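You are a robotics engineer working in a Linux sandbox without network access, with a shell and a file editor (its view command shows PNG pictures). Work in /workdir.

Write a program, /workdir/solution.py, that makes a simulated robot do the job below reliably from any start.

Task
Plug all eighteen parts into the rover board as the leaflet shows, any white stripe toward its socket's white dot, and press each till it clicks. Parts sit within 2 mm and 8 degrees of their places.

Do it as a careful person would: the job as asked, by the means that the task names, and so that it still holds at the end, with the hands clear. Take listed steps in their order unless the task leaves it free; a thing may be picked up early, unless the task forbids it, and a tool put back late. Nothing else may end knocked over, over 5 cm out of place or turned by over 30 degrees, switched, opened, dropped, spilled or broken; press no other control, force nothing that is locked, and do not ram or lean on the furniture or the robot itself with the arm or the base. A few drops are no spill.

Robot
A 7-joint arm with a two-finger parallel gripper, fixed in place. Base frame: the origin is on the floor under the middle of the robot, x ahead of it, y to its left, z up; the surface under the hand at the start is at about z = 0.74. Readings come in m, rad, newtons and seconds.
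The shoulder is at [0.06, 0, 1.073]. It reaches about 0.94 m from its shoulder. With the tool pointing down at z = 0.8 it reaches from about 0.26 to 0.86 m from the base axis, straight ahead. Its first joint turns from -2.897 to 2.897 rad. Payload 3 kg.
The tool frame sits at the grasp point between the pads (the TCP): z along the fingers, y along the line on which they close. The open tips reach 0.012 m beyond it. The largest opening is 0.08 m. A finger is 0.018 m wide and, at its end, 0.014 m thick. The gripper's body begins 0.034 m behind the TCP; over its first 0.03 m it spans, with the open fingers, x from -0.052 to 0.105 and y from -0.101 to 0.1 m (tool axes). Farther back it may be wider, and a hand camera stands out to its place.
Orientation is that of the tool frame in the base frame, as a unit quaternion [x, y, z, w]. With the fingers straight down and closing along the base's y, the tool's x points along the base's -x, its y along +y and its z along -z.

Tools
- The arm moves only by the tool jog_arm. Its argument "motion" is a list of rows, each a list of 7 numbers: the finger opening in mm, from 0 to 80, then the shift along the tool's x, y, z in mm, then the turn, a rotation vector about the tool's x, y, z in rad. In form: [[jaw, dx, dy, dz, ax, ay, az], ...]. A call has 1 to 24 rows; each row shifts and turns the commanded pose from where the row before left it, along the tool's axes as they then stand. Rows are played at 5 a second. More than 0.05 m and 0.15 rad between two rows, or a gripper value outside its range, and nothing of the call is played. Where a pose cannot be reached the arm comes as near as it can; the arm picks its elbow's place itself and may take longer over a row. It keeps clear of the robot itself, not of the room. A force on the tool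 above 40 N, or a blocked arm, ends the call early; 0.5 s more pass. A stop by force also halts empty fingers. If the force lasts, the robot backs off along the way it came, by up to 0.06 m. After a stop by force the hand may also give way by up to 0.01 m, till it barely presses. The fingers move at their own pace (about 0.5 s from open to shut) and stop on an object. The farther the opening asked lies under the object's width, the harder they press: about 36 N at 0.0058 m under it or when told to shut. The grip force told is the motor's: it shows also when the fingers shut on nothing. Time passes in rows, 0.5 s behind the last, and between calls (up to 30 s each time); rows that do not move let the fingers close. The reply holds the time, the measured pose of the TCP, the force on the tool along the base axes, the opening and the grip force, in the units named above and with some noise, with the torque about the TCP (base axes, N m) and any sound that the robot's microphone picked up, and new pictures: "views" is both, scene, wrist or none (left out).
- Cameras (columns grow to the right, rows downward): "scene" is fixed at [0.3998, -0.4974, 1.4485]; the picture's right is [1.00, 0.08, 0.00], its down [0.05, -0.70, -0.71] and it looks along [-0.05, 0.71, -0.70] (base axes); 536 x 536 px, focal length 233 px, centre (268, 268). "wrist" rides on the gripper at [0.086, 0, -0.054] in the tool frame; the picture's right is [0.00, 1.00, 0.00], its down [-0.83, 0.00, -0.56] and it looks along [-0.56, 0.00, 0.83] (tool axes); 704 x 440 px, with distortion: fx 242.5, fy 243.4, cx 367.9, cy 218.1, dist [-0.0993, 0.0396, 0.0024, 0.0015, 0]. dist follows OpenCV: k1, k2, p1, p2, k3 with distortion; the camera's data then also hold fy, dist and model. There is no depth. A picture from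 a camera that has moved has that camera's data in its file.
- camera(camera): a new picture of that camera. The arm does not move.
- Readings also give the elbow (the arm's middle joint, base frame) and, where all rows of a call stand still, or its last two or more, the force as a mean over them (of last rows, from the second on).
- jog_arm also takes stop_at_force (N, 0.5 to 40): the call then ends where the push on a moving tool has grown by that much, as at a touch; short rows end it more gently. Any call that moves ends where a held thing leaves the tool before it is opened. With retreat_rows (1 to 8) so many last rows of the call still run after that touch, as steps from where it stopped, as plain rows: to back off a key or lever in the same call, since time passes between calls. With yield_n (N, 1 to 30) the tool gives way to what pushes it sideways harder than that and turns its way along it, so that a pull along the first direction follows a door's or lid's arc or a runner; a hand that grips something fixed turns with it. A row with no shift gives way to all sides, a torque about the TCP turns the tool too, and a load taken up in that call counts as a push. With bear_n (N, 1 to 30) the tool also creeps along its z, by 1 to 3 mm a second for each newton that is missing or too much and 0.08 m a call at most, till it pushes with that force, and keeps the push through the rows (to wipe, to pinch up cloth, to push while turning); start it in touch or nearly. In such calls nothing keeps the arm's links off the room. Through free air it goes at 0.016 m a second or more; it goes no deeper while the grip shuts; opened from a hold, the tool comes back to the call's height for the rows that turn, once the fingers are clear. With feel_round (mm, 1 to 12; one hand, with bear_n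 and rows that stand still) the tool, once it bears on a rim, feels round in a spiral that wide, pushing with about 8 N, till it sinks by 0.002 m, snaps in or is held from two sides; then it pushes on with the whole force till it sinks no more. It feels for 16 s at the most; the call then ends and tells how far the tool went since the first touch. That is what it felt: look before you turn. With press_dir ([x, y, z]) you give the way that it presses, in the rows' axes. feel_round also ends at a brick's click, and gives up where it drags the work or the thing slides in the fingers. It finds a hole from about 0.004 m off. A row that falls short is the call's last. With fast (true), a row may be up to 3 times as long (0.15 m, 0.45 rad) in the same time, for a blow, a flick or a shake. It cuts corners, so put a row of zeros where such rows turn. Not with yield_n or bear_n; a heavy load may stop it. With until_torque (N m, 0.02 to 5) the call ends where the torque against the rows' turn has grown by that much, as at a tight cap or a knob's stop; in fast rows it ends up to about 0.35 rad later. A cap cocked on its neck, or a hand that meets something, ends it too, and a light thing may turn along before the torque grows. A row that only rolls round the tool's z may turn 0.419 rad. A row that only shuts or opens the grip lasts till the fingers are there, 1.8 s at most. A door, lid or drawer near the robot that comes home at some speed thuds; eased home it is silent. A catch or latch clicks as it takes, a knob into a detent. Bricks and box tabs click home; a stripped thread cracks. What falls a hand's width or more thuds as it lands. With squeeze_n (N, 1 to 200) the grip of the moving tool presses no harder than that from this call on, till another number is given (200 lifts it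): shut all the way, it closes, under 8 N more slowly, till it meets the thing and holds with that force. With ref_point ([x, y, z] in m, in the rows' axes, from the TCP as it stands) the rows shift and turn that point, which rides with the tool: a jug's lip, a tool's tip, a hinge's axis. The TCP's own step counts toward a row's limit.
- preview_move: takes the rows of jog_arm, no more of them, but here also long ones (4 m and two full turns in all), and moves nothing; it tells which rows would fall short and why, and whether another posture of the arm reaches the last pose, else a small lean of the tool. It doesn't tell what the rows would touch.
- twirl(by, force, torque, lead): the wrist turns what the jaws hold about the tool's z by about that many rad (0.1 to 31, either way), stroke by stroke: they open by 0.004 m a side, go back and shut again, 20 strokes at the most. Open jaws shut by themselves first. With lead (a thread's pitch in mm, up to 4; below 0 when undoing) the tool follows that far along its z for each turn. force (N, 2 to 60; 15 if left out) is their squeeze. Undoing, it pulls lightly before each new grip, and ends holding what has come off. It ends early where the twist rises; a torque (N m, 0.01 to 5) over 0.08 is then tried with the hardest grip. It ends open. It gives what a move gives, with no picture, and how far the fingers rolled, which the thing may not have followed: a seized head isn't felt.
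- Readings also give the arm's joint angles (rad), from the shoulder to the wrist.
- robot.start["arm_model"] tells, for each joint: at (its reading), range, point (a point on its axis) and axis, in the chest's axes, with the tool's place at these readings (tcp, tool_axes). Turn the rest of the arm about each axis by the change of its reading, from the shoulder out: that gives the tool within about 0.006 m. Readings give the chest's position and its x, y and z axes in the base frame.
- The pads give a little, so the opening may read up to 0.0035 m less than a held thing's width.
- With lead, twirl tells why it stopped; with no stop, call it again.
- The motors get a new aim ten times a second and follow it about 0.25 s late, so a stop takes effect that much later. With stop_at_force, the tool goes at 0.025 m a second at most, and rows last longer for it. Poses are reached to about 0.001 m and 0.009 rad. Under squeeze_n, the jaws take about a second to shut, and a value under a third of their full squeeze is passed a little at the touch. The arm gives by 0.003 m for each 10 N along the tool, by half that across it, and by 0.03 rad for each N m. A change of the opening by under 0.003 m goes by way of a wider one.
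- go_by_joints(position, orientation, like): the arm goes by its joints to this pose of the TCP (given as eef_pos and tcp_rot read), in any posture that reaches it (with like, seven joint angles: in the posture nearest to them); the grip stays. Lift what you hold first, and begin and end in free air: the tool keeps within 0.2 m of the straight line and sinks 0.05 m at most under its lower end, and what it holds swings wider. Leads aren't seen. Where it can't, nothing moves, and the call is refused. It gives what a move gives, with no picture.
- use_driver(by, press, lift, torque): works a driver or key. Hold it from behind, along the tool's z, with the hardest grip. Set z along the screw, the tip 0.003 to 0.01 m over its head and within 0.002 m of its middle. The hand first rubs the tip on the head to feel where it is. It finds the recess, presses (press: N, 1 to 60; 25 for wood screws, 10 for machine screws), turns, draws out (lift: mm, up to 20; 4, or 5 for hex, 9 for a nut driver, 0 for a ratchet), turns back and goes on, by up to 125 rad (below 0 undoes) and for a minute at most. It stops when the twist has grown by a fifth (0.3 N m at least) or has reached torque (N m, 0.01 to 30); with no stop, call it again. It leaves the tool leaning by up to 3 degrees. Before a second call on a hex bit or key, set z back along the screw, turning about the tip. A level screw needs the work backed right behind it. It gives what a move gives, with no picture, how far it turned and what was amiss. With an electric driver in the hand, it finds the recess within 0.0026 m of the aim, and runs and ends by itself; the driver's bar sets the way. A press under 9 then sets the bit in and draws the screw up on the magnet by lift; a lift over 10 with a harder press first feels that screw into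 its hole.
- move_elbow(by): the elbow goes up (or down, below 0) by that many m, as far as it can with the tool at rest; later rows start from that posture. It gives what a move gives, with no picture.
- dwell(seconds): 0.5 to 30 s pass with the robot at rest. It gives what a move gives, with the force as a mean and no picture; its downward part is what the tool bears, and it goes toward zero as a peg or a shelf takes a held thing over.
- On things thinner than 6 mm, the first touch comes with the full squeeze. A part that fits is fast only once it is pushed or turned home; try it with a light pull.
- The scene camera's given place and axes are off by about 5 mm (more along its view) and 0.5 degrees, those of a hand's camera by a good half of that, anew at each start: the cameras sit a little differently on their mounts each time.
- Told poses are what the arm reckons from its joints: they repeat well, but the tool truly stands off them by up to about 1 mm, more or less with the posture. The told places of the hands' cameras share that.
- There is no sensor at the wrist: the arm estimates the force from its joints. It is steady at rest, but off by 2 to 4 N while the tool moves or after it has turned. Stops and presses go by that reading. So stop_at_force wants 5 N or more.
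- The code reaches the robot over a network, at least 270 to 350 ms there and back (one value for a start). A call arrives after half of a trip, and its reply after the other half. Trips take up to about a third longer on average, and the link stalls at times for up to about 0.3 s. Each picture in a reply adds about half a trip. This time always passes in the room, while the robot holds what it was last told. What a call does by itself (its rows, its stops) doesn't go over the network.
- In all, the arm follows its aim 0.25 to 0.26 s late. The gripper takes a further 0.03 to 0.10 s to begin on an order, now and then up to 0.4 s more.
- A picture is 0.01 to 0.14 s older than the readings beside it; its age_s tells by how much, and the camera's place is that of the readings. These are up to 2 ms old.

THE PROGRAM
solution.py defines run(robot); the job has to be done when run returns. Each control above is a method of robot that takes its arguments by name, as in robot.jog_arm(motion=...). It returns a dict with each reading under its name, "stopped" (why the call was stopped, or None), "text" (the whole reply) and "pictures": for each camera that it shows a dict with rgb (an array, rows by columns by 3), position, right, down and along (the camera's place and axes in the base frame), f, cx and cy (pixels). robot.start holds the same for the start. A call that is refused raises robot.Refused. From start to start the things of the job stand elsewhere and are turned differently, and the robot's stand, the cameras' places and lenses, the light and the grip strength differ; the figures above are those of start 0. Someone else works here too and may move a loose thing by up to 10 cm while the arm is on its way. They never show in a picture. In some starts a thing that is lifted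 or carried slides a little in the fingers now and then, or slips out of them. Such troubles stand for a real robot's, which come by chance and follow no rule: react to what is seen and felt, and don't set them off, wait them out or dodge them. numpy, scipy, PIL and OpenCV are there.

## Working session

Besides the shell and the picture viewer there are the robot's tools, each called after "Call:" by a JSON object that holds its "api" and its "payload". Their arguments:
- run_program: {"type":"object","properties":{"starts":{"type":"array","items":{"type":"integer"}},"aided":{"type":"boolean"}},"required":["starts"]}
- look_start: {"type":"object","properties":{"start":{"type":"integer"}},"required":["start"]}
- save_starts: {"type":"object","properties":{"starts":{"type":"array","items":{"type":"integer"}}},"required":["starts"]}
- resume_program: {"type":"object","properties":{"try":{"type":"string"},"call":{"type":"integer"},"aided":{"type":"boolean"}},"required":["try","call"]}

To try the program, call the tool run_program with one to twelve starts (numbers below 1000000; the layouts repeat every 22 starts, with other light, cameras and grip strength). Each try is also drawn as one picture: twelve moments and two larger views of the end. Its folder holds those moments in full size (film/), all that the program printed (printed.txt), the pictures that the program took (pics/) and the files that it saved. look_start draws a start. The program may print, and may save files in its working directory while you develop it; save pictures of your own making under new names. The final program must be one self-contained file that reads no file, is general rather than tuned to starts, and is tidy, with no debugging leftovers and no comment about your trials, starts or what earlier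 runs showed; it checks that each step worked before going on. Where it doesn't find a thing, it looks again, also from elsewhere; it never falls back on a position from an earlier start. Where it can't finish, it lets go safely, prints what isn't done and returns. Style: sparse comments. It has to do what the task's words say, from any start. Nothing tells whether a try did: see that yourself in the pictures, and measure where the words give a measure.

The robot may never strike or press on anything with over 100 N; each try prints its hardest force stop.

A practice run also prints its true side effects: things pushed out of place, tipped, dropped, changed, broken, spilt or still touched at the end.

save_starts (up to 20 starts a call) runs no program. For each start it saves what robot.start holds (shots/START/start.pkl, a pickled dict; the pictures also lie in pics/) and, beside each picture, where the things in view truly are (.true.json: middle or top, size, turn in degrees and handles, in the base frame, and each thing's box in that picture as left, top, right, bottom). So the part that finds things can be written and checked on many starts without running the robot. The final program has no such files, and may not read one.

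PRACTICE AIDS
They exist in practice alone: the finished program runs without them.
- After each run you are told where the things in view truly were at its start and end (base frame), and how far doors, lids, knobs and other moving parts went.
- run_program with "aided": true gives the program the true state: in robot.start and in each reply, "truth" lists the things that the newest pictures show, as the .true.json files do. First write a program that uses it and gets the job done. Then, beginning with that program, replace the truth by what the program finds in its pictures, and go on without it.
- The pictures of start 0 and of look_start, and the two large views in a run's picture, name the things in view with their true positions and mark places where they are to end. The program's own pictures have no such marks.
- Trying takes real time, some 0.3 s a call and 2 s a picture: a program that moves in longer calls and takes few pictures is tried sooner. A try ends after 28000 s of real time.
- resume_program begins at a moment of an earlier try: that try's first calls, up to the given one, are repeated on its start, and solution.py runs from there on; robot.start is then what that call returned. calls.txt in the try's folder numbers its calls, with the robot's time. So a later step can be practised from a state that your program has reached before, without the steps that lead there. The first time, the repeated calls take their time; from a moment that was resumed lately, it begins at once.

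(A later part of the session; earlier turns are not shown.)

Call:
{"api": "run_program", "payload": {"starts": [16,3], "aided": true}}

```text
start 16: the program ran to its end; ended at 2745 s after 1113 calls; force stops 0; side effects: none; picture: runs/012_start16/film.png
truly, at the start (base frame, m): controller module middle [0.235, 0.568, 0.757], turned 127.0 degrees; radio module middle [0.331, 0.27, 0.752], turned 140.0 degrees; regulator module middle [0.301, 0.32, 0.751], turned 122.0 degrees; motor driver module middle [0.417, 0.171, 0.751], turned -57.0 degrees; motor driver module middle [0.411, 0.491, 0.756], turned 33.0 degrees; relay middle [0.613, 0.375, 0.751], turned -22.0 degrees; terminal plug middle [0.272, 0.387, 0.75], turned 115.0 degrees; terminal plug middle [0.445, 0.433, 0.752], turned 156.0 degrees; terminal plug middle [0.528, 0.334, 0.75], turned 108.0 degrees; terminal plug middle [0.485, 0.129, 0.75], turned -45.0 degrees; brown fuse middle [0.306, 0.512, 0.757], turned -62.0 degrees; red fuse middle [0.416, 0.302, 0.757], turned -80.0 degrees; blue fuse middle [0.369, 0.336, 0.757], turned -164.0 degrees; scrap tray middle [0.572, 0.075, 0.751], turned -58.0 degrees; thumb nut middle [0.712, 0.059, 0.822], turned -58.0 degrees; red bridge middle [0.761, -0.018, 0.81], turned -58.0 degrees
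truly, at the end (base frame, m): controller module middle [0.413, 0.575, 0.773], turned -58.0 degrees; gyro module middle [0.444, 0.526, 0.771], turned -58.0 degrees; radio module middle [0.47, 0.484, 0.775], turned -57.0 degrees; regulator module middle [0.496, 0.444, 0.774], turned -57.0 degrees; buzzer module middle [0.517, 0.41, 0.773], turned -57.0 degrees; motor driver module middle [0.47, 0.579, 0.773], turned -58.0 degrees; motor driver module middle [0.515, 0.507, 0.775], turned -58.0 degrees; motor driver module middle [0.492, 0.543, 0.775], turned -57.0 degrees; motor driver module middle [0.447, 0.614, 0.774], turned -57.0 degrees; relay middle [0.538, 0.471, 0.775], turned -57.0 degrees; relay middle [0.56, 0.436, 0.775], turned -58.0 degrees; terminal plug middle [0.513, 0.606, 0.774], turned -57.0 degrees; terminal plug middle [0.445, 0.435, 0.751], turned 152.0 degrees; terminal plug middle [0.49, 0.642, 0.773], turned -58.0 degrees; terminal plug middle [0.535, 0.571, 0.773], turned -58.0 degrees; brown fuse middle [0.59, 0.503, 0.773], turned -58.0 degrees
anged by as much as was asked; the commanded pose now lies on the row's line, as far along as the tool got [] [  47.  -102.3   33.6] [-0.2  0.6  0.1]
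MOTOR 4: something is in the way
[1084 2647s r2065]  inspect [ 46. -98.  11.] terminal plug [ 46. -98.  11.] tilt 3 fit 0.81 truth d[-0.4 -1.  -0.4] tilt 3 1
[1085 2647s r2066]  plan PLUG c3.3 axx slant 0 pick 3 goal 0 lv0 hold 0.66 -> [21. 51. 34.] tilt 0 
[1087 2658s r2070]    ! stopped in row 6: the force on the tool changed by as much as was asked; the commanded pose now lies on the row's line, as far along as the tool got [] [  48.  -103.    32.9] [ 0.3 -1.2  0.3]
[1089 2660s r2071]    ! stopped in row 2: the force on the tool changed by as much as was asked; the commanded pose now lies on the row's line, as far along as the tool got [] [  48.2 -103.1   32.4] [-1.2 -2.1  3.4]
MOTOR 4: something is in the way
[1093 2675s r2084]  inspect [ 46. -98.  11.] terminal plug [ 46. -98.  11.] tilt 3 fit 0.78 truth d[-0.4 -1.1 -0.3] tilt 3 1
[1094 2675s r2086]  plan PLUG c1.6 axx slant 5 pick 3 goal 5 lv0 hold 0.67 -> [21. 51. 34.] tilt 0 
[1096 2686s r2090]    ! stopped in row 6: the force on the tool changed by as much as was asked; the commanded pose now lies on the row's line, as far along as the tool got [] [  47.  -100.5   33.5] [-0.2 -0.2  2.3]
[1097 2688s r2091]    ! stopped in row 3: the force on the tool changed by as much as was asked; the commanded pose now lies on the row's line, as far along as the tool got [] [  46.9 -100.5   33.4] [-1.2 -1.1  3.3]
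MOTOR 4: something is in the way
[1101 2701s r2102]  inspect [ 46. -98.  11.] terminal plug [ 45. -98.  11.] tilt 3 fit 0.73 truth d[-0.1 -0.9 -0.1] tilt 3 1
[1102 2701s r2103]  plan PLUG c2.9 axx slant 5 pick 8c goal 5c lv0 hold 0.66 -> [21. 51. 34.] tilt 0 
[1104 2709s r2107]    ! stopped in row 5: the force on the tool changed by as much as was asked; the commanded pose now lies on the row's line, as far along as the tool got [] [  47.5 -103.9   32.9] [-0.7  0.6  0.1]
[1105 2711s r2108]    ! stopped in row 3: the force on the tool changed by as much as was asked; the commanded pose now lies on the row's line, as far along as the tool got [] [  47.9 -103.7   32.7] [-0.3  0.9  0.2]
MOTOR 4: something is in the way
[1112 2735s r2128]  seated DRIVE 1 True 3 0.66 0.41 [-0.3 -0.2 -1.3  0.   0.6  0.5] truth d[83.8 -1.8  0. ] tilt 1
[1112 2735s r2129]  seated GYRO True 3 0.74 0.59 [-0.1 -0.1 -1.2  1.3  0.6  0.3] truth d[-0.3 -1.5 -0.7] tilt 1
not done: MOTOR 4

start 3: the program crashed; ended at 2330 s after 804 calls; force stops 1, the hardest at 54 N; side effects: rb gyro on the floor; rb relay0 on the floor; rb relay1 on the floor; picture: runs/012_start3/film.png
truly, at the start (base frame, m): controller module middle [0.283, 0.456, 0.756], turned 168.0 degrees; gyro module middle [0.48, 0.313, 0.747], turned 152.0 degrees; radio module middle [0.588, 0.227, 0.752], turned 173.0 degrees; regulator module middle [0.311, 0.241, 0.751], turned -96.0 degrees; motor driver module middle [0.42, 0.375, 0.748], turned -66.0 degrees; motor driver module middle [0.336, 0.302, 0.761], turned 114.0 degrees; relay middle [0.219, 0.411, 0.748], turned -92.0 degrees; terminal plug middle [0.354, 0.478, 0.753], turned 73.0 degrees; terminal plug middle [0.581, 0.342, 0.75],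 turned -131.0 degrees; terminal plug middle [0.263, 0.318, 0.75], turned -50.0 degrees; terminal plug middle [0.628, 0.252, 0.75], turned 34.0 degrees; brown fuse middle [0.353, 0.15, 0.743], turned -7.0 degrees; red fuse middle [0.511, 0.187, 0.75], turned -61.0 degrees; blue fuse middle [0.383, 0.444, 0.75], turned -62.0 degrees; thumb nut middle [0.676, 0.024, 0.822], turned -58.0 degrees; scrap tray middle [0.536, 0.04, 0.751], turned -58.0 degrees
truly, at the end (base frame, m): controller module middle [0.377, 0.54, 0.772], turned -57.0 degrees; radio module middle [0.588, 0.227, 0.752], turned 173.0 degrees; motor driver module middle [0.457, 0.508, 0.774], turned -57.0 degrees; motor driver module middle [0.412, 0.579, 0.774], turned -57.0 degrees; motor driver module middle [0.435, 0.543, 0.775], turned -58.0 degrees; terminal plug middle [0.477, 0.57, 0.773], turned -58.0 degrees; terminal plug middle [0.523, 0.499, 0.773], turned -58.0 degrees; terminal plug middle [0.5, 0.535, 0.773], turned -57.0 degrees; terminal plug middle [0.455, 0.606, 0.773], turned -57.0 degrees; brown fuse middle [0.554, 0.467, 0.773], turned 123.0 degrees; red fuse middle [0.576, 0.433, 0.773], turned -58.0 degrees; blue fuse middle [0.542, 0.436, 0.773], turned 123.0 degrees; module holder middle [0.277, 0.368, 0.756], turned 10.0 degrees
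0.8  123.6] [-0.9 -1.   1.3]
[800 2323s r2724]    ! None ['out of reach, approached as far as the arm can: row 3 (row 3: joint 5, 6 at its end (1 is at the shoulder); short by 0.004 m and 0.07 rad)'] [-237.6 -192.3  122.6] [-0.5 -2.8  1.3]
[801 2325s r2725]    ! None ['out of reach, approached as far as the arm can: row 3 (row 3: joint 5, 6 at its end (1 is at the shoulder); short by 0.005 m and 0.087 rad)'] [-238.4 -192.4  123.4] [-1.4 -2.7  1.4]
[802 2327s r2727]    ! None ['out of reach, approached as far as the arm can: row 3 (row 3: joint 5, 6 at its end (1 is at the shoulder); short by 0.003 m and 0.07 rad)'] [-239.  -194.6  122.6] [ 0.5 -1.3  3.3]
[803 2328s r2728]    ! None ['out of reach, approached as far as the arm can: row 1 (row 1: joint 5, 6 at its end (1 is at the shoulder); short by 0.002 m and 0.087 rad)'] [-237.8 -194.3  123. ] [ 0.3 -2.3  2.1]
[804 2329s r2729]    ! None ['out of reach, approached as far as the arm can: row 1 (row 1: joint 5, 6 at its end (1 is at the shoulder); short by 0.002 m and 0.087 rad)'] [-237.1 -195.3  121.8] [ 0.9 -2.4  2.1]
Traceback (most recent call last):
  File "solution.py", line 1656, in run
    job.work()
    ~~~~~~~~^^
  File "solution.py", line 1646, in work
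    self.fill(socket)
    ~~~~~~~~~^^^^^^^^
  File "solution.py", line 1677, in g
    r=f(self,*a,**k)
  File "solution.py", line 1610, in fill
    part = self.seek(kind)
  File "solution.py", line 1424, in seek
    part = self.inspect(old.at)
  File "solution.py", line 1677, in g
    r=f(self,*a,**k)
  File "solution.py", line 1401, in inspect
    bench.update(pictures, spot, 65)
    ~~~~~~~~~~~~^^^^^^^^^^^^^^^^^^^^
  File "solution.py", line 1009, in update
    spots, clutter = self.blobs(pictures, lo, hi)
                     ~~~~~~~~~~^^^^^^^^^^^^^^^^^^
  File "solution.py", line 998, in blobs
    big = cv2.dilate(cv2.morphologyEx(np.uint8(strange > 0.5), cv2.MORPH_OPEN, np.ones((int(36 / step),) * 2)), disc(2)) > 0
                     ~~~~~~~~~~~~~~~~^^^^^^^^^^^^^^^^^^^^^^^^^^^^^^^^^^^^^^^^^^^^^^^^^^^^^^^^^^^^^^^^^^^^^^^^^
cv2.error: OpenCV(4.12.0) :-1: error: (-5:Bad argument) in function 'morphologyEx'
> Overload resolution failed:
>  - src is not a numpy array, neither a scalar
>  - Expected Ptr<cv::UMat> for argument 'src'
```

```bash
cd /workdir; wc -l src/*.py dev/*.py solution.py; cat dev/build.py; ls runs/012_start3 runs/012_start16; wc -l runs/012_start*/printed.txt
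```

```text
    79 src/00_head.py
    83 src/10_shape.py
    88 src/20_models.py
   158 src/30_fit.py
   194 src/35_recognise.py
   105 src/40_arm.py
    93 src/50_board.py
   222 src/60_bench.py
   221 src/70_plan.py
   401 src/80_job.py
     5 dev/build.py
    50 dev/calib0.py
    29 dev/calib1.py
    20 dev/cam.py
    28 dev/crops.py
    38 dev/fitboard.py
    64 dev/fitparts.py
    39 dev/fitparts2.py
    19 dev/load.py
    11 dev/mont.py
    20 dev/t_bench.py
     8 dev/t_board.py
    27 dev/t_cal.py
    10 dev/t_hull.py
    10 dev/t_ins.py
    15 dev/t_ins2.py
    12 dev/t_mosaic.py
    25 dev/t_plan.py
     7 dev/t_rank.py
    30 dev/t_rec.py
    31 dev/t_ref.py
    20 dev/t_rough.py
    19 dev/t_show.py
    21 dev/t_survey.py
    22 dev/t_view.py
    71 dev/trace.py
    34 dev/x_collect.py
    74 dev/x_depth.py
    71 dev/x_insert.py
    78 dev/x_probe.py
    51 dev/xlib.py
  1735 solution.py
  4338 total
import glob,sys
txt='\n\n'.join(open(f).read() for f in sorted(glob.glob('/workdir/src/*.py')))
for extra in sys.argv[1:]: txt+='\n\n'+open(extra).read()
open('/workdir/solution.py','w').write(txt)
print(len(txt.split('\n')),'lines')
runs/012_start16:
calls.txt
film
film.png
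log
ov
pics
printed.txt
solution.py

runs/012_start3:
calls.txt
film
film.png
log
ov
pics
printed.txt
solution.py
  350 runs/012_start16/printed.txt
  182 runs/012_start3/printed.txt
  532 total
```

```bash
cd /workdir; cat src/00_head.py src/10_shape.py src/20_models.py
```

```text
"""Plug the eighteen parts into the rover board. Lengths are in mm, poses are 4 x 4 matrices."""
import collections
import contextlib
import functools
import itertools

import cv2
import numpy as np
from scipy import ndimage
from scipy.optimize import least_squares
from scipy.spatial import ConvexHull
from scipy.spatial.transform import Rotation

cv2.setNumThreads(1)
EX, EY, EZ = np.eye(3)
DEG = np.pi / 180


# ---------------------------------------------------------------- geometry

def rot(vector):
    return cv2.Rodrigues(np.asarray(vector, float))[0]


def rotvec(R):
    return Rotation.from_matrix(R[:3, :3]).as_rotvec()


def pose(R=np.eye(3), p=(0, 0, 0)):
    T = np.eye(4)
    T[:3, :3], T[:3, 3] = R, p
    return T


def inv(T):
    return pose(T[:3, :3].T, -T[:3, 3] @ T[:3, :3])


def apply(T, points):
    return np.asarray(points) @ T[:3, :3].T + T[:3, 3]


def shifted(T, by):
    return pose(T[:3, :3], T[:3, 3] + by)


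def twist(x):
    return pose(rot(x[3:]), x[:3])


def untwist(T):
    return np.r_[T[:3, 3], rotvec(T)]


def norm(v):
    return np.linalg.norm(v, axis=-1)


def unit(v):
    return v / np.maximum(norm(v), 1e-9)[..., None]


def angle(a, b):
    return np.arccos(np.clip(np.sum(unit(a) * unit(b), -1), -1, 1))


def ramp(x, zero, one):
    return np.clip((x - zero) / (one - zero), 0, 1)


def facing(direction):
    """Axes whose z is the given direction."""
    z = unit(np.asarray(direction, float))
    x = unit(np.cross(z, EZ if abs(z[2]) < 0.999 else EY))
    return np.c_[x, np.cross(z, x), z]


def blur(image, sigma):
    return cv2.GaussianBlur(image, (0, 0), sigma).reshape(image.shape)
# ---------------------------------------------------------------- solid models

def box(material, x0, x1, y0, y1, z0, z1):
    return material, np.array([[x0, y0], [x1, y0], [x1, y1], [x0, y1]], float), z0, z1


def block(material, x, y, length, width, z0, z1):
    return box(material, x - length / 2, x + length / 2, y - width / 2, y + width / 2, z0, z1)


def prism(material, x, y, radius, z0, z1, sides=16, turn=0.0):
    a = turn + np.arange(sides) * 2 * np.pi / sides
    return material, np.c_[x + radius * np.cos(a), y + radius * np.sin(a)], z0, z1


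def frame(material, x, y, length, width, wall, z0, z1):
    return [solid for s in (-0.5, 0.5) for solid in (
        block(material, x, y + s * (width - wall), length, wall, z0, z1),
        block(material, x + s * (length - wall), y, wall, width - 2 * wall, z0, z1))]


class Shape:
    """Convex prisms along z. Faces of one material tag and one normal share a shade."""

    def __init__(self, solids, origin=(0, 0, 0)):
        points, self.faces, normals, owner, shades, shade = [], [], [], [], {}, [0]
        for k, (material, outline, z0, z1) in enumerate(solids):
            n, first = len(outline), len(points)
            points += [(*xy, z) for z in (z0, z1) for xy in outline]
            faces = [(np.arange(n, 2 * n), EZ), (np.arange(n), -EZ)]
            for i in range(n if z1 - z0 > 0.25 else 0):
                j = (i + 1) % n
                dx, dy = unit(outline[j] - outline[i])
                faces.append((np.array([i, j, j + n, i + n]), np.array([dy, -dx, 0])))
            for corners, normal in faces:
                self.faces.append(first + corners)
                normals.append(normal)
                owner.append(k)
                shade.append(shades.setdefault((material, *np.round(normal * 1.4)), len(shades) + 1))
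        self.points = np.array(points) - origin
        self.normals, self.owner, self.shade = np.array(normals), np.array(owner), np.array(shade)
        self.offsets = np.sum(self.normals * self.points[[f[0] for f in self.faces]], 1)
        self.material = ["none"] + [key[0].rstrip("0123456789") for key in shades]
        self.tags = [s[0] for s in solids]
        self.lo = np.array([[*s[1].min(0), s[2]] for s in solids]) - origin
        self.hi = np.array([[*s[1].max(0), s[3]] for s in solids]) - origin
        self.below = self.hi[:, None] <= self.lo[None] + 0.02
        self.radius = norm(self.points).max()
        self.orders = {}

    def order(self, eye):
        """Faces from back to front."""
        over, under = eye > self.lo, eye < self.hi
        key = over.tobytes() + under.tobytes()
        if key not in self.orders:
            above = self.below.transpose(1, 0, 2)
            hides = ~((above & ~over[:, None]) | (self.below & ~under[:, None])).any(2)
            hides &= (above | self.below).any(2) | np.tri(len(hides), k=-1, dtype=bool)
            level = np.zeros(len(hides))
            for _ in hides:
                level, before = (hides * (level + 1)).max(1), level
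                if (level == before).all():
                    break
            self.orders[key] = np.argsort(level[self.owner], kind="stable")
        return self.orders[key]

    def render(self, T, focal, size):
        """Face numbers, from 1, as a pinhole camera sees them with the shape at T."""
        eye = inv(T)[:3, 3]
        P = apply(T, self.points)
        pixels = np.round((P[:, :2] / P[:, 2:] * focal + (size - 1) / 2) * 16).astype(np.int32)
        image = np.zeros((size, size), np.uint16)
        order = self.order(eye)
        for k in order[(self.normals @ eye > self.offsets)[order]].tolist():
            cv2.fillConvexPoly(image, pixels[self.faces[k]], k + 1, 8, 4)
        return image

    def depth(self, T, faces, rays):
        k = faces.astype(int) - 1
        normals = self.normals @ T[:3, :3].T
        along = np.minimum(np.sum(normals[k] * rays, -1), -1e-3)
        depth = (self.offsets + normals @ T[:3, 3])[k] / along
        return np.where(faces > 0, np.clip(depth, T[2, 3] - self.radius, T[2, 3] + self.radius), 1e4)
TABLE = 740.0
BOARD_TOP = 761.6
SOCKET_TOP = 7.3
SEAT = 2.0


class Socket:
    """A place on the board: x runs along the rows, away from the white dots, and y toward the leaflet."""

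    def __init__(self, label, kind, step, x, y, length, width, row=0.0, dot=None):
        self.label, self.kind, self.step, self.at = label, kind, step, np.array([x, y, 0.0])
        self.dot = None if dot is None else self.at - dot * EX
        solids = [s for k in {-row, row} for s in frame("black", x, y + k, length, width, 1.03, 0, SOCKET_TOP)]
        self.boxes = [(np.array([x - length / 2, y + k - width / 2, 0]), np.array([x + length / 2, y + k + width / 2, SOCKET_TOP]))
                      for k in {-row, row}]
        self.shape = Shape(solids + ([] if dot is None else [prism("white", x - dot, y, 2.9, 0, 0.1)]))
        self.half = length / 2 + 12


SOCKETS = (
    [Socket(f"MOTOR {i + 1}", "terminal plug", 2, 42 * i - 105, 51, 23, 10.4, 0, 17.0) for i in range(4)]
    + [Socket("7.5 A", "brown fuse", 2, 65, 60.8, 18.5, 6.1), Socket("10 A", "red fuse", 2, 105, 60.8, 18.5, 6.1),
       Socket("15 A", "blue fuse", 2, 85, 34, 18.5, 6.1)]
    + [Socket(f"DRIVE {i + 1}", "motor driver", 3, 42 * i - 105, 0, 22.6, 6.2, 6.33, 16.5) for i in range(4)]
    + [Socket(f"K{i + 1}", "relay", 3, 65 + 40 * i, 0, 19.2, 6.1, 5.5, 15.4) for i in range(2)]
    + [Socket("MCU", "controller", 4, -91, -50, 42.2, 6.2, 7.6, 27.0), Socket("GYRO", "gyro", 4, -32, -50, 22.6, 6.2, 6.33, 16.5),
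       Socket("RADIO", "radio", 4, 17, -50, 22.6, 6.2, 6.33, 20.0), Socket("5 V", "regulator", 4, 65, -50, 22.6, 6.2, 6.33, 17.0),
       Socket("BUZZER", "buzzer", 4, 105, -50, 14.2, 6.2)])
PCB = np.array([-126.0, -76.0, -1.6]), np.array([126.0, 76.0, 0.0])
MOUNTING = [((-136, -87, -21), (136, 87, -15)), ((-162, -12, -21), (162, 12, -11))]
HOLDER = (-245, -62, -7), (245, 62, 0)
HOLDER_TOP, RIM = 747.0, 8.0
POCKETS = [(np.array([54.0 * (i % 9 - 4), 30.5 if i < 9 else -30.5, 0]), size) for i, size in enumerate([
    (22.6, 18.9), (23, 10.4), (19.2, 17.1), (18.5, 6.1), (22.6, 18.9), (22.6, 18.9), (23, 10.4), (22.6, 18.9), (6.1, 18.5),
    (23, 10.4), (14.2, 6.2), (22.6, 18.9), (17.1, 19.2), (21.4, 42.2), (18.5, 6.1), (23, 10.4), (22.6, 18.9), (18.9, 22.6)])]


class Kind:
    """A type of part: pins toward -z, white stripe toward -x, origin at half its height.

    The solid tagged "key" is the one to grip. The parts without a stripe also don't stand on their pins.
    """

    def __init__(self, solids, colour, striped=True):
        self.height = max(s[3] for s in solids)
        self.shape, self.colour, self.striped = Shape(solids, (0, 0, self.height / 2)), colour, striped
        lo, hi = self.shape.lo, self.shape.hi
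        self.size = hi.max(0) - lo.min(0)
        held = self.shape.tags.index("key")
        self.body = lo[held], hi[held]
        self.faces_from = [max(lo[(hi[:, k] > hi[held, k] - 1) & (lo[:, 2] <= lo[held, 2]), 2].min(), 8 - self.height / 2) for k in (0, 1)]
        self.boxes = [(lo[lo[:, 2] == z].min(0), hi[lo[:, 2] == z].max(0)) for z in np.unique(lo[:, 2])]


# colours: lightness against the surroundings, its spread, saturation, hue in degrees
PLAIN = {"black": (-0.9, 0.35, 0, 0), "metal": (-0.1, 0.6, 0, 0), "white": (0.65, 0.3, 0, 0), "gold": (-0.25, 0.55, 0.3, 68)}


def pins(count, row, height):
    return [block("gold", (i - (count - 1) / 2) * 2.54, y, 0.7, 0.7, 0, height) for y in sorted({-row, row}) for i in range(count)]


def module(length, width, stripe, *on_top, count=7, row=6.35):
    pads = [block("metal", (i - (count - 1) / 2) * 2.54, y, 1.3, 1.3, 14.2, 14.4) for y in (-row, row) for i in range(count)]
    headers = [block("black", 0, y, count * 2.54 + 1.1, 3.3, 6.05, 12.2) for y in (-row, row)]
    return (pins(count, row, 6.05) + headers + [block("key", 0, 0, length, width, 12.2, 14.2)] + pads
            + [block("white", stripe, 0, 3.2, 9.2, 14.2, 14.3), *on_top])


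def fuse(colour):
    return Kind([block("metal", x, 0, 5.3, 0.7, 0, 6.7) for x in (-4.6, 4.6)] + [block("key", 0, 0, 18.4, 5.0, 6.7, 19.0)], colour, False)


KINDS = {
    "motor driver": Kind(module(20.6, 15.2, -8.5, block("metal2", 4, 0, 9.1, 8.8, 14.2, 15.1),
                                *[block("metal1", 4, y * 1.32, 9.1, 0.9, 15.1, 23.1) for y in (-3, -1, 1, 3)]), (-0.3, 0.45, 0.2, -45)),
    "gyro": Kind(module(20.5, 16.6, -8.5, block("black1", -1, 0, 4.8, 4.8, 14.2, 15.2), block("gold1", 6.85, 0, 3.9, 6.7, 14.2, 16.6)), (-0.25, 0.45, 0.42, 34)),
    "radio": Kind(module(29, 16.3, -13, block("metal1", -2.04, 0, 11.9, 8.9, 14.2, 16.2), prism("gold1", 10.8, 0, 3.05, 14.2, 23.9, 6)), PLAIN["black"]),
    "regulator": Kind(module(22.5, 17.2, -9.6, block("metal1", -2.06, 0, 7.7, 7.7, 14.2, 18.6), prism("metal2", 7, 0, 3.1, 14.2, 21.2, 12)), (-0.3, 0.45, 0.22, -153)),
    "controller": Kind(module(44.6, 18.6, -20.5, prism("black1", 1.7, 0, 5.6, 14.2, 15.2, 4), block("metal1", -10.8, 0, 3.8, 5.65, 14.2, 15.7),
                              block("metal2", 18.8, 0, 8.2, 7.5, 14.2, 17.7), count=15, row=7.62), (-0.3, 0.45, 0.28, -107)),
    "relay": Kind(pins(5, 5.5, 6.3) + [block("key", 0, 0, 19.4, 15.5, 6.3, 22), block("white", -7.45, 0, 3.1, 13.3, 22, 22.1)], (-0.05, 0.45, 0.48, 53)),
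    "terminal plug": Kind([block("key1", 0, 0, 18.8, 5.7, 0, 6.4), block("key", 0, 0, 22.5, 12.5, 6.4, 20.1), block("white", -9.1, 0, 3.1, 11.1, 20.1, 20.2)]
                          + [s for x in -4.43 + 4.39 * np.arange(4) for s in (prism("metal", x, -3, 1.65, 20.1, 20.2, 10),
                                                                             block("black", x, 3, 3, 3, 20.1, 20.2))], (-0.05, 0.4, 0.27, 149)),
    "brown fuse": fuse((-0.29, 0.45, 0.36, 53)), "red fuse": fuse((-0.19, 0.45, 0.53, 32)), "blue fuse": fuse((-0.09, 0.45, 0.37, -115)),
    "buzzer": Kind(pins(3, 0, 6.4) + [block("key1", 0, 0, 15.5, 15.5, 6.4, 9.2), prism("key", 0, 0, 7.3, 9.2, 18), prism("black", 0, 0, 1.6, 18, 18.1, 10)],
                   (0.1, 0.45, 0.45, 76), False)}
```

```bash
cd /workdir; cat src/70_plan.py src/40_arm.py
```

```text
# ---------------------------------------------------------------- planning grips and moves

TIP = 12.2


def skin(section, half_width, spacing):
    """Points on a solid with that outline in the tool's x-z plane."""
    section = np.array(section, float)
    rim = np.concatenate([np.linspace(a, b, int(norm(b - a) / spacing) + 1, endpoint=False) for a, b in zip(section, np.roll(section, -1, 0))])
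    inside = [p for p in grid_points(section.min(0), section.max(0), 1.5 * spacing).reshape(-1, 2)
              if cv2.pointPolygonTest(section.astype(np.float32), tuple(p), False) > 0]
    ys = np.linspace(-half_width, half_width, int(2 * half_width / spacing) + 2)
    return np.array([(x, y, z) for y in ys for x, z in rim] + [(x, y, z) for y in ys[[0, -1]] for x, z in inside])


BODY = np.concatenate([skin([(-22, -34), (22, -34), (32, -45), (32, -110), (-32, -110), (-32, -45)], 101, 11),
                       skin([(-32, -34), (-45, -34), (-52, -45.7), (-52, -110), (-32, -110)], 45, 11),
                       skin([(32, -55), (70, -55), (97, -49.5), (105, -61), (105, -85), (32, -115)], 28, 11),
                       [(r * np.cos(a), r * np.sin(a), z) for z, r in ((-120, 48), (-140, 55), (-165, 62), (-200, 70), (-260, 70))
                        for a in np.arange(24) * np.pi / 12]])
# a finger: x, z, the share of its thickness, and that thickness
FINGER = np.array([(x * (1 + (TIP - z) / 280), z, share, 14 + max(4 - z, 0) * 0.34) for z in (TIP, 8, 4, -1, -7, -14, -22, -32)
                   for x in np.linspace(-9, 9, 5) for share in np.linspace(0, 1, 5) if z == TIP or abs(x) == 9 or share == 1])


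class Space:
    """The room for the hand above the bench's height map."""

    def __init__(self, bench, without=None):
        self.bench, self.top = bench, bench.heights(without)
        self.frame = shifted(inv(bench.plane(0)), (*(0.5 - MAP[0]), 0))
        self.maps = np.array([cv2.dilate(self.top, disc(margin)) for margin in (1, 3, 5)])

    def over(self, P, level):
        """Heights of points (poses, xyz, points) in the map's frame over the map widened by 1, 3 or 5 mm."""
        rows, columns = self.top.shape
        cells = np.clip(P[:, 1], 0, rows - 1).astype(np.int32) * columns + np.clip(P[:, 0], 0, columns - 1).astype(np.int32)
        return P[:, 2] - self.maps.take(cells + np.reshape(level, (-1, 1)) * self.top.size)

    def placed(self, T, points):
        T = (self.frame @ T).astype(np.float32)
        return T[:, :3, :3] @ points.T.astype(np.float32) + T[:, :3, 3:]

    def finger_room(self, T, width, gap=0.0, level=0):
        """How far the fingers, from that width out to a gap on each side, could sink."""
        across = np.reshape(width, (-1, 1)) / 2 + FINGER[:, 2] * (FINGER[:, 3] + np.reshape(gap, (-1, 1)))
        middle = self.placed(T, np.c_[FINGER[:, 0], 0 * FINGER[:, 0], FINGER[:, 1]])
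        out = ((self.frame @ T)[:, :3, 1:2] * across[:, None]).astype(np.float32)
        return np.minimum(self.over(middle + out, level), self.over(middle - out, level)).min(1) - 0.7

    def body_room(self, T):
        return self.over(self.placed(T, BODY), 2).min(1) - 2.0

    def room(self, T, width, load=None):
        room = np.minimum(self.finger_room(T, width, 0, 2), self.body_room(T))
        return room if load is None else np.minimum(room, self.over(self.placed(T, load), 2).min(1))


class Grips:
    """Tool poses G in a part's frame, each with the width held, the gap at each finger and the margin kept."""

    def __init__(self, kind, G, width, gap, level, cost):
        self.kind, self.G, self.width, self.gap, self.level, self.cost = kind, G, width, gap, level, cost

    def __getitem__(self, chosen):
        return type(self)(self.kind, *(column[chosen] for column in (self.G, self.width, self.gap, self.level, self.cost)))

    @property
    def slant(self):
        return np.arccos(np.clip(-self.G[..., 2, 2], -1, 1))

    def hold(self):
        """The share of the gripped faces that the pads cover, and how far off the part's axis they do."""
        lo, hi = self.kind.body
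        a, f = (v.ravel() for v in np.meshgrid(np.linspace(-0.47, 0.47, 15), np.linspace(0.06, 0.94, 8)))
        side = abs(np.cross(self.G[:, :3, 1], EZ))
        length, bottom = side @ (hi - lo), abs(self.G[:, :2, 1]) @ self.kind.faces_from
        a, z = a * length[:, None], hi[2] + f * (bottom - hi[2])[:, None]
        P = (a[..., None] * side[:, None] + z[..., None] * EZ - self.G[:, None, :3, 3]) @ self.G[:, :3, :3]
        inside = ramp(abs(P[..., 0]), 9.3, 8.3) * ramp(P[..., 2], TIP + 0.3, TIP - 0.7) * (P[..., 2] > -8)
        return inside.mean(1) * np.maximum(length / 18, 1), abs(np.sum(a * inside, 1)) / (inside.sum(1) + 1e-6)

    def fitted(self, space, P, weight=1.0, opened=True):
        """The grips that work with the part at P, each raised as far as it must be."""
        T = P @ self.G
        grips = self[(T[:, 2, 2] < -0.27) & (abs(T[:, 2, 1]) < 0.6) & (strain(T) < 1)]
        up = P[2, :3] - (grips.G[:, :3, 1] @ P[2, :3])[:, None] * grips.G[:, :3, 1]
        lift = -space.finger_room(P @ grips.G, grips.width, grips.gap if opened else 2.6, grips.level)
        grips, lift, up = grips[lift < 11], lift[lift < 11], up[lift < 11]
        lift = np.maximum(np.maximum(lift, 0), -space.body_room(P @ grips.G))
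        grips.G[:, :3, 3] += lift[:, None] * up / (up @ P[2, :3])[:, None]
        T = P @ grips.G
        grips.cost += weight * (angle(T[:, :3, 2], -EZ) / (45 * DEG)) ** 2 + 3 * T[:, 2, 1] ** 2 + 1.5 * strain(T) ** 2 + 0.06 * lift
        grips = grips[lift < 11]
        return grips[grips.hold()[0] > 0.1]

    def ranked(self, space, P):
        """With the quality of the hold counted in, the best first; they must still be free at P."""
        grips = self[space.finger_room(P @ self.G, self.width, self.gap, self.level) > -0.3]
        share, off_axis = grips.hold()
        grips.cost += 4 * ramp(share, 0.5, 0.05) ** 2 + 0.15 * off_axis
        return grips[np.argsort(grips.cost)]


class Pinches(Grips):
    """Grips from above on whatever the jaws meet, good only for getting a part out of a tight place."""

    def hold(self):
        depth = TIP - ((self.kind.shape.points - self.G[:, None, :3, 3]) @ self.G[:, :3, 2:])[..., 0].min(1)
        return ramp(depth, 2, 10), 0 * depth


def all_pinches(part):
    points, rows = part.kind.shape.points @ part.T[:3, :3].T, []
    for heading, level in itertools.product(np.arange(36) * 10 * DEG, (0, 1)):
        R = pointing_down(heading)
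        lo, hi = (points @ R).min(0), (points @ R).max(0)
        at = part.at + R @ (*(lo + hi)[:2] / 2, min(hi[2], lo[2] + 15) - TIP)
        rows.append((inv(part.T) @ pose(R, at), (hi - lo)[1], 2.6 + level, level, 5 + 0.25 * (hi - lo)[1] + 0.7 * (1 - level)))
    return Pinches(part.kind, *map(np.array, zip(*rows)))


@functools.cache
def all_grips(kind):
    rows, anchor = [], (13.2 - kind.height / 2) * EZ
    for closing, slant, side, level in itertools.product((EY, -EY, EX, -EX), np.arange(-180, 180, 5), (0, -4.5, 4.5), (0, 1)):
        R = rot(closing * slant * DEG) @ np.c_[np.cross(closing, -EZ), closing, -EZ]
        rows.append((pose(R, anchor - R @ (side, 0, 9.3)), abs(closing) @ kind.size, 2.6 + 2.4 * level, level,
                     0.4 * abs(closing[0]) + 0.06 * abs(side) + 0.7 * (1 - level)))
    return Grips(kind, *map(np.array, zip(*rows)))


Move = collections.namedtuple("Move", "cost grip start goal final")


def resting_places(space, part, rng):
    """Poses in which to set a part down, drawn at random, each with a cost."""
    bench, kind = space.bench, part.kind
    xy, level = grid_points(*MAP, 1.0)[::3, ::3], space.top[::3, ::3]
    uneven = (cv2.dilate(space.top, disc(6)) - cv2.erode(space.top, disc(6)))[::3, ::3]
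    inside = -np.max(bench.beyond(xy), 0)
    near_drop = (space.top - cv2.erode(space.top, np.ones((41, 41))))[::3, ::3] > 5
    on_board = level > BOARD_TOP - 1
    weight = np.where(near_drop, 3 + 9 * on_board, ~on_board) * ((uneven < 0.3) & (inside > 26) & (level < BOARD_TOP + 1) & (abs(xy[..., 0]) < 330))
    turned = [(0.0, EX, 90)] + [(0.0, EY, 90)] * int(kind.size[0] < 35 and kind.size[1] > 10)
    upright = [(0.0, EX, 0), (0.0, EX, 0), (0.6, EX, 5), (0.6, EY, 5)]
    lo, hi = kind.shape.lo.min(0), kind.shape.hi.max(0)
    outline = np.array(list(itertools.product(*np.linspace(lo, hi, 3).T)))
    for n, cell in enumerate(rng.choice(weight.size, 5000, p=weight.ravel() / weight.sum())):
        options = upright if kind.striped and (part.tilt < 40 * DEG or part.tilt < 135 * DEG and n % 3) else turned
        cost, axis, degrees = options[rng.integers(len(options))]
        R = rot(axis * degrees * DEG * rng.choice((-1, 1)))
        if n % 8 == 0 and (part.tilt > 20 * DEG or not kind.striped):
            cost, R = 1.0, part.T[:3, :3]
        R = bench.board[:3, :3] @ rot(EZ * np.pi / 2 * (rng.integers(4) + rng.integers(2) * rng.random())) @ R
        z = level.flat[cell]
        T = pose(R, bench.spot(xy.reshape(-1, 2)[cell], z - (kind.shape.points @ R[2]).min()))
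        ground = space.placed(T[None], outline)
        ground[:, 2] = z
        if space.over(ground, 1).min() > -0.3 and space.over(ground, 0).max() < 0.3:
            yield cost + 0.001 * norm(T[:3, 3] - part.at) + 0.6 * on_board.flat[cell] + 2 * ramp(inside.flat[cell], 55, 26), T


def pick_ups(space, part, rng):
    """(pose, grips) for the part as it lies, and as jaws that close level will turn it."""
    grips = all_grips(part.kind)
    grips = grips[np.arange(len(grips.G))]
    grips.cost += np.repeat(rng.random(len(grips.G) // 24), 24) * min(part.failures, 3)
    ways = [(part.T, grips.fitted(space, part.T, 0.6))]
    for k in (0, 1):
        axis = part.T[:3, k]
        if 0.1 < abs(axis[2]) < 0.75:
            level = unit(axis * (1, 1, 0))
            start = pose(rot(unit(np.cross(axis, level)) * angle(axis, level)) @ part.T[:3, :3], part.at)
            some = grips[abs(grips.G[:, k, 1]) > 0.5]
            some.gap += np.maximum(abs(part.kind.shape.points @ (level @ part.T[:3, :3])).max() - some.width / 2, 0)
            some.cost += 0.5 + 6 * abs(axis[2])
            ways.append((start, some.fitted(space, start, 0.6)))
    pinches = all_pinches(part)
    pinches.cost += rng.random(len(pinches.G)) * min(part.failures, 3) * 2
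    ways.append((part.T, pinches.fitted(space, part.T)))
    return [(start, grips) for start, grips in ways if len(grips.G)]


def distinct(moves, count):
    kept = []
    for move in sorted(moves, key=lambda m: m.cost):
        if len(kept) < count and not any(m.goal is move.goal and norm(rotvec(inv(m.grip.G) @ move.grip.G)) < 0.15 for m in kept):
            kept.append(move)
    return kept


def plan_moves(space, part, socket, rng):
    """Ways to take a part to its socket or, failing that, to a better place, the best first."""
    kind, sources = part.kind, pick_ups(space, part, rng)
    seats = [space.bench.seat(socket) @ turn for turn in (np.eye(4), HALF_TURN)[:2 - kind.striped]]

    def plugging(grips, seat):
        return grips[grips.slant < (27 if kind.striped else 62) * DEG].fitted(space, seat, 1.5, False)

    ways = [(plugging(grips, seat).ranked(space, start), start, seat) for start, grips in sources for seat in seats
            if type(grips) is Grips and (not kind.striped or part.tilt < 50 * DEG and norm(rotvec(inv(start) @ part.T)) < 20 * DEG)]
    yield from distinct([Move(g.cost[i], g[i], start, seat, True) for g, start, seat in ways for i in range(len(g.G))], 8)

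    at_seats = [plugging(all_grips(kind), seat) for seat in seats]

    def prospect(T):
        costs = np.concatenate([grips.fitted(space, T, 0.6).ranked(space, T).cost for grips in at_seats])
        return costs.min() if len(costs) else 12 + all_grips(kind)[::6].fitted(space, T).slant.min(initial=np.pi) / (6 * DEG)

    moves = []
    for n, (cost, T) in enumerate(resting_places(space, part, rng) if sources else ()):
        ways = [(grips.fitted(space, T, 0.6).ranked(space, start), start) for start, grips in sources
                if type(grips) is Grips or angle(T[2, :3], start[2, :3]) < 6 * DEG]
        ways = [(g.cost[0], g[0], start) for g, start in ways if len(g.G)]
        if ways:
            effort, grip, start = min(ways, key=lambda w: w[0])
            moves.append(Move(cost + effort + prospect(T), grip, start, T, False))
        if n > 700 or len(moves) > 250 or sum(m.cost < 12 for m in moves) > (10 if n > 200 else 50):
            break
    yield from distinct(moves, 25)
# ---------------------------------------------------------------- the arm

SHOULDER = np.array([60.0, 0.0, 1073.0])


def pointing_down(heading, pitch=0.0):
    """Tool axes with the camera looking toward `heading`; a positive pitch lowers the camera."""
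    return rot(EZ * heading) @ np.diag([-1.0, 1, -1]) @ rot(-EY * pitch)


def wrist_turn(T):
    """The bearing of the wrist, and the tool's heading from it as the last joint sees it."""
    x, z = T[..., :3, 0], T[..., :3, 2]
    level = x + x[..., 2:] / (1.000001 - z[..., 2:]) * (z - EZ)
    wrist = T[..., :3, 3] - 207 * z - SHOULDER
    bearing = np.arctan2(wrist[..., 1], wrist[..., 0])
    return bearing, (np.arctan2(-level[..., 1], -level[..., 0]) - bearing + 0.75 * np.pi) % (2 * np.pi) - 0.75 * np.pi


def attitude(T):
    """The tool's lean, as a rotation vector, and its heading."""
    return unit(np.cross(-EZ, T[:3, 2])) * angle(-EZ, T[:3, 2]), sum(wrist_turn(T))


def strain(T):
    """0 for tool poses that the arm takes with ease, 1 and more for those that it can't."""
    z = T[..., :3, 2]
    d = T[..., :3, 3] - 207 * z - SHOULDER
    along = np.sum(d * z, -1)
    d = d - 88 * unit(d - along[..., None] * z)
    stretch, (bearing, turn) = np.clip(norm(d), 100, 900), wrist_turn(T)
    forearm = np.arcsin(d[..., 2] / stretch) - np.arccos(np.minimum((47600 + stretch ** 2) / (785.6 * stretch), 1)) - 0.21
    outward = z[..., 0] * np.cos(bearing) + z[..., 1] * np.sin(bearing)
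    bend = forearm - np.arctan2(z[..., 2], outward)
    return np.max([(stretch - 690) / 22, (300 - stretch) / 50, (abs(turn - 0.785) - 2.35) / 0.38, -bend / 0.7, 0 * turn], 0)


def between(A, B, step=45.0, turn=0.13):
    """Poses from A (left out) to B, turning the way that the last joint allows."""
    (lean0, heading0), (lean1, heading1) = attitude(A), attitude(B)
    swing = np.hypot(1.1 * norm(lean1 - lean0), heading1 - heading0)
    count = int(max(1, np.ceil(norm(B[:3, 3] - A[:3, 3]) / step), np.ceil(swing / turn)))
    return [pose(rot(lean0 + f * (lean1 - lean0)) @ pointing_down(heading0 + f * (heading1 - heading0)),
                 A[:3, 3] + f * (B[:3, 3] - A[:3, 3])) for f in np.arange(1, count + 1) / count]


def looking_at(spot, heading, height, back, pitch=0.0):
    """The tool pose that puts the camera that far above and behind a spot."""
    R = pointing_down(heading, pitch)
    eye = spot + height * EZ - back * np.array([np.cos(heading), np.sin(heading), 0])
    return pose(R, eye - R @ CAMERA[:3, 3])


class Arm:
    def __init__(self, robot):
        self.robot, self.lens, self.picture = robot, Lens(), None
        self.note(robot.start)
        self.jaw, self.aim = min(self.opening, 80.0), self.T

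    def note(self, reading):
        self.reading = reading
        self.T = pose(Rotation.from_quat(reading["tcp_rot"]).as_matrix(), np.array(reading["eef_pos"]) * 1000)
        self.opening = reading["width"] * 1000
        self.force = np.array(reading.get("mean force", reading["ft_force"]))
        if "wrist" in reading["pictures"]:
            self.picture = Picture(reading, self.lens)

    def play(self, poses, jaw=None, look=False, **options):
        """Aim at the poses, one a row. False if the arm was stopped or fell short."""
        self.jaw = self.jaw if jaw is None else float(np.clip(jaw, 0, 80))
        while poses:
            now, poses = poses[:24], poses[24:]
            rows = [[self.jaw, *map(float, untwist(inv(a) @ b))] for a, b in zip([self.aim] + now, now)]
            self.note(self.robot.jog_arm(motion=rows, views="wrist" if look and not poses else "none", **options))
            failed = self.reading["stopped"] or "out of reach" in self.reading["text"]
            self.aim = self.T if failed or "bear_n" in options or "yield_n" in options else now[-1]
            if failed:
                return False
        return True

    def move(self, *stops, step=45.0, **options):
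        poses = []
        for stop in stops:
            poses += between(poses[-1] if poses else self.aim, stop, step) + [stop]
        return self.play(poses + [stops[-1]], **options)

    def wait(self, rows=3, **options):
        return self.play([self.aim] * rows, **options)

    def creep(self, goal, rows=2, **options):
        """Shift the aim by what the tool lacks to the goal, since it sticks a little."""
        lack = goal[:3, 3] - self.T[:3, 3]
        return self.play([pose(goal[:3, :3], self.aim[:3, 3] + lack * (0.7, 0.7, 0.9))] * rows, **options)

    def can_follow(self, stops):
        poses = [self.aim]
        for stop in stops:
            poses += between(poses[-1], stop, 400, 1.0)
        for count in (len(poses), len(poses) // 2):
            try:
                rows = [[self.jaw, *map(float, untwist(inv(a) @ b))] for a, b in zip(poses, poses[1:count])]
                return "every row is in reach" in self.robot.preview_move(motion=rows[:24])["text"]
            except self.robot.Refused:
                continue
        return True
```

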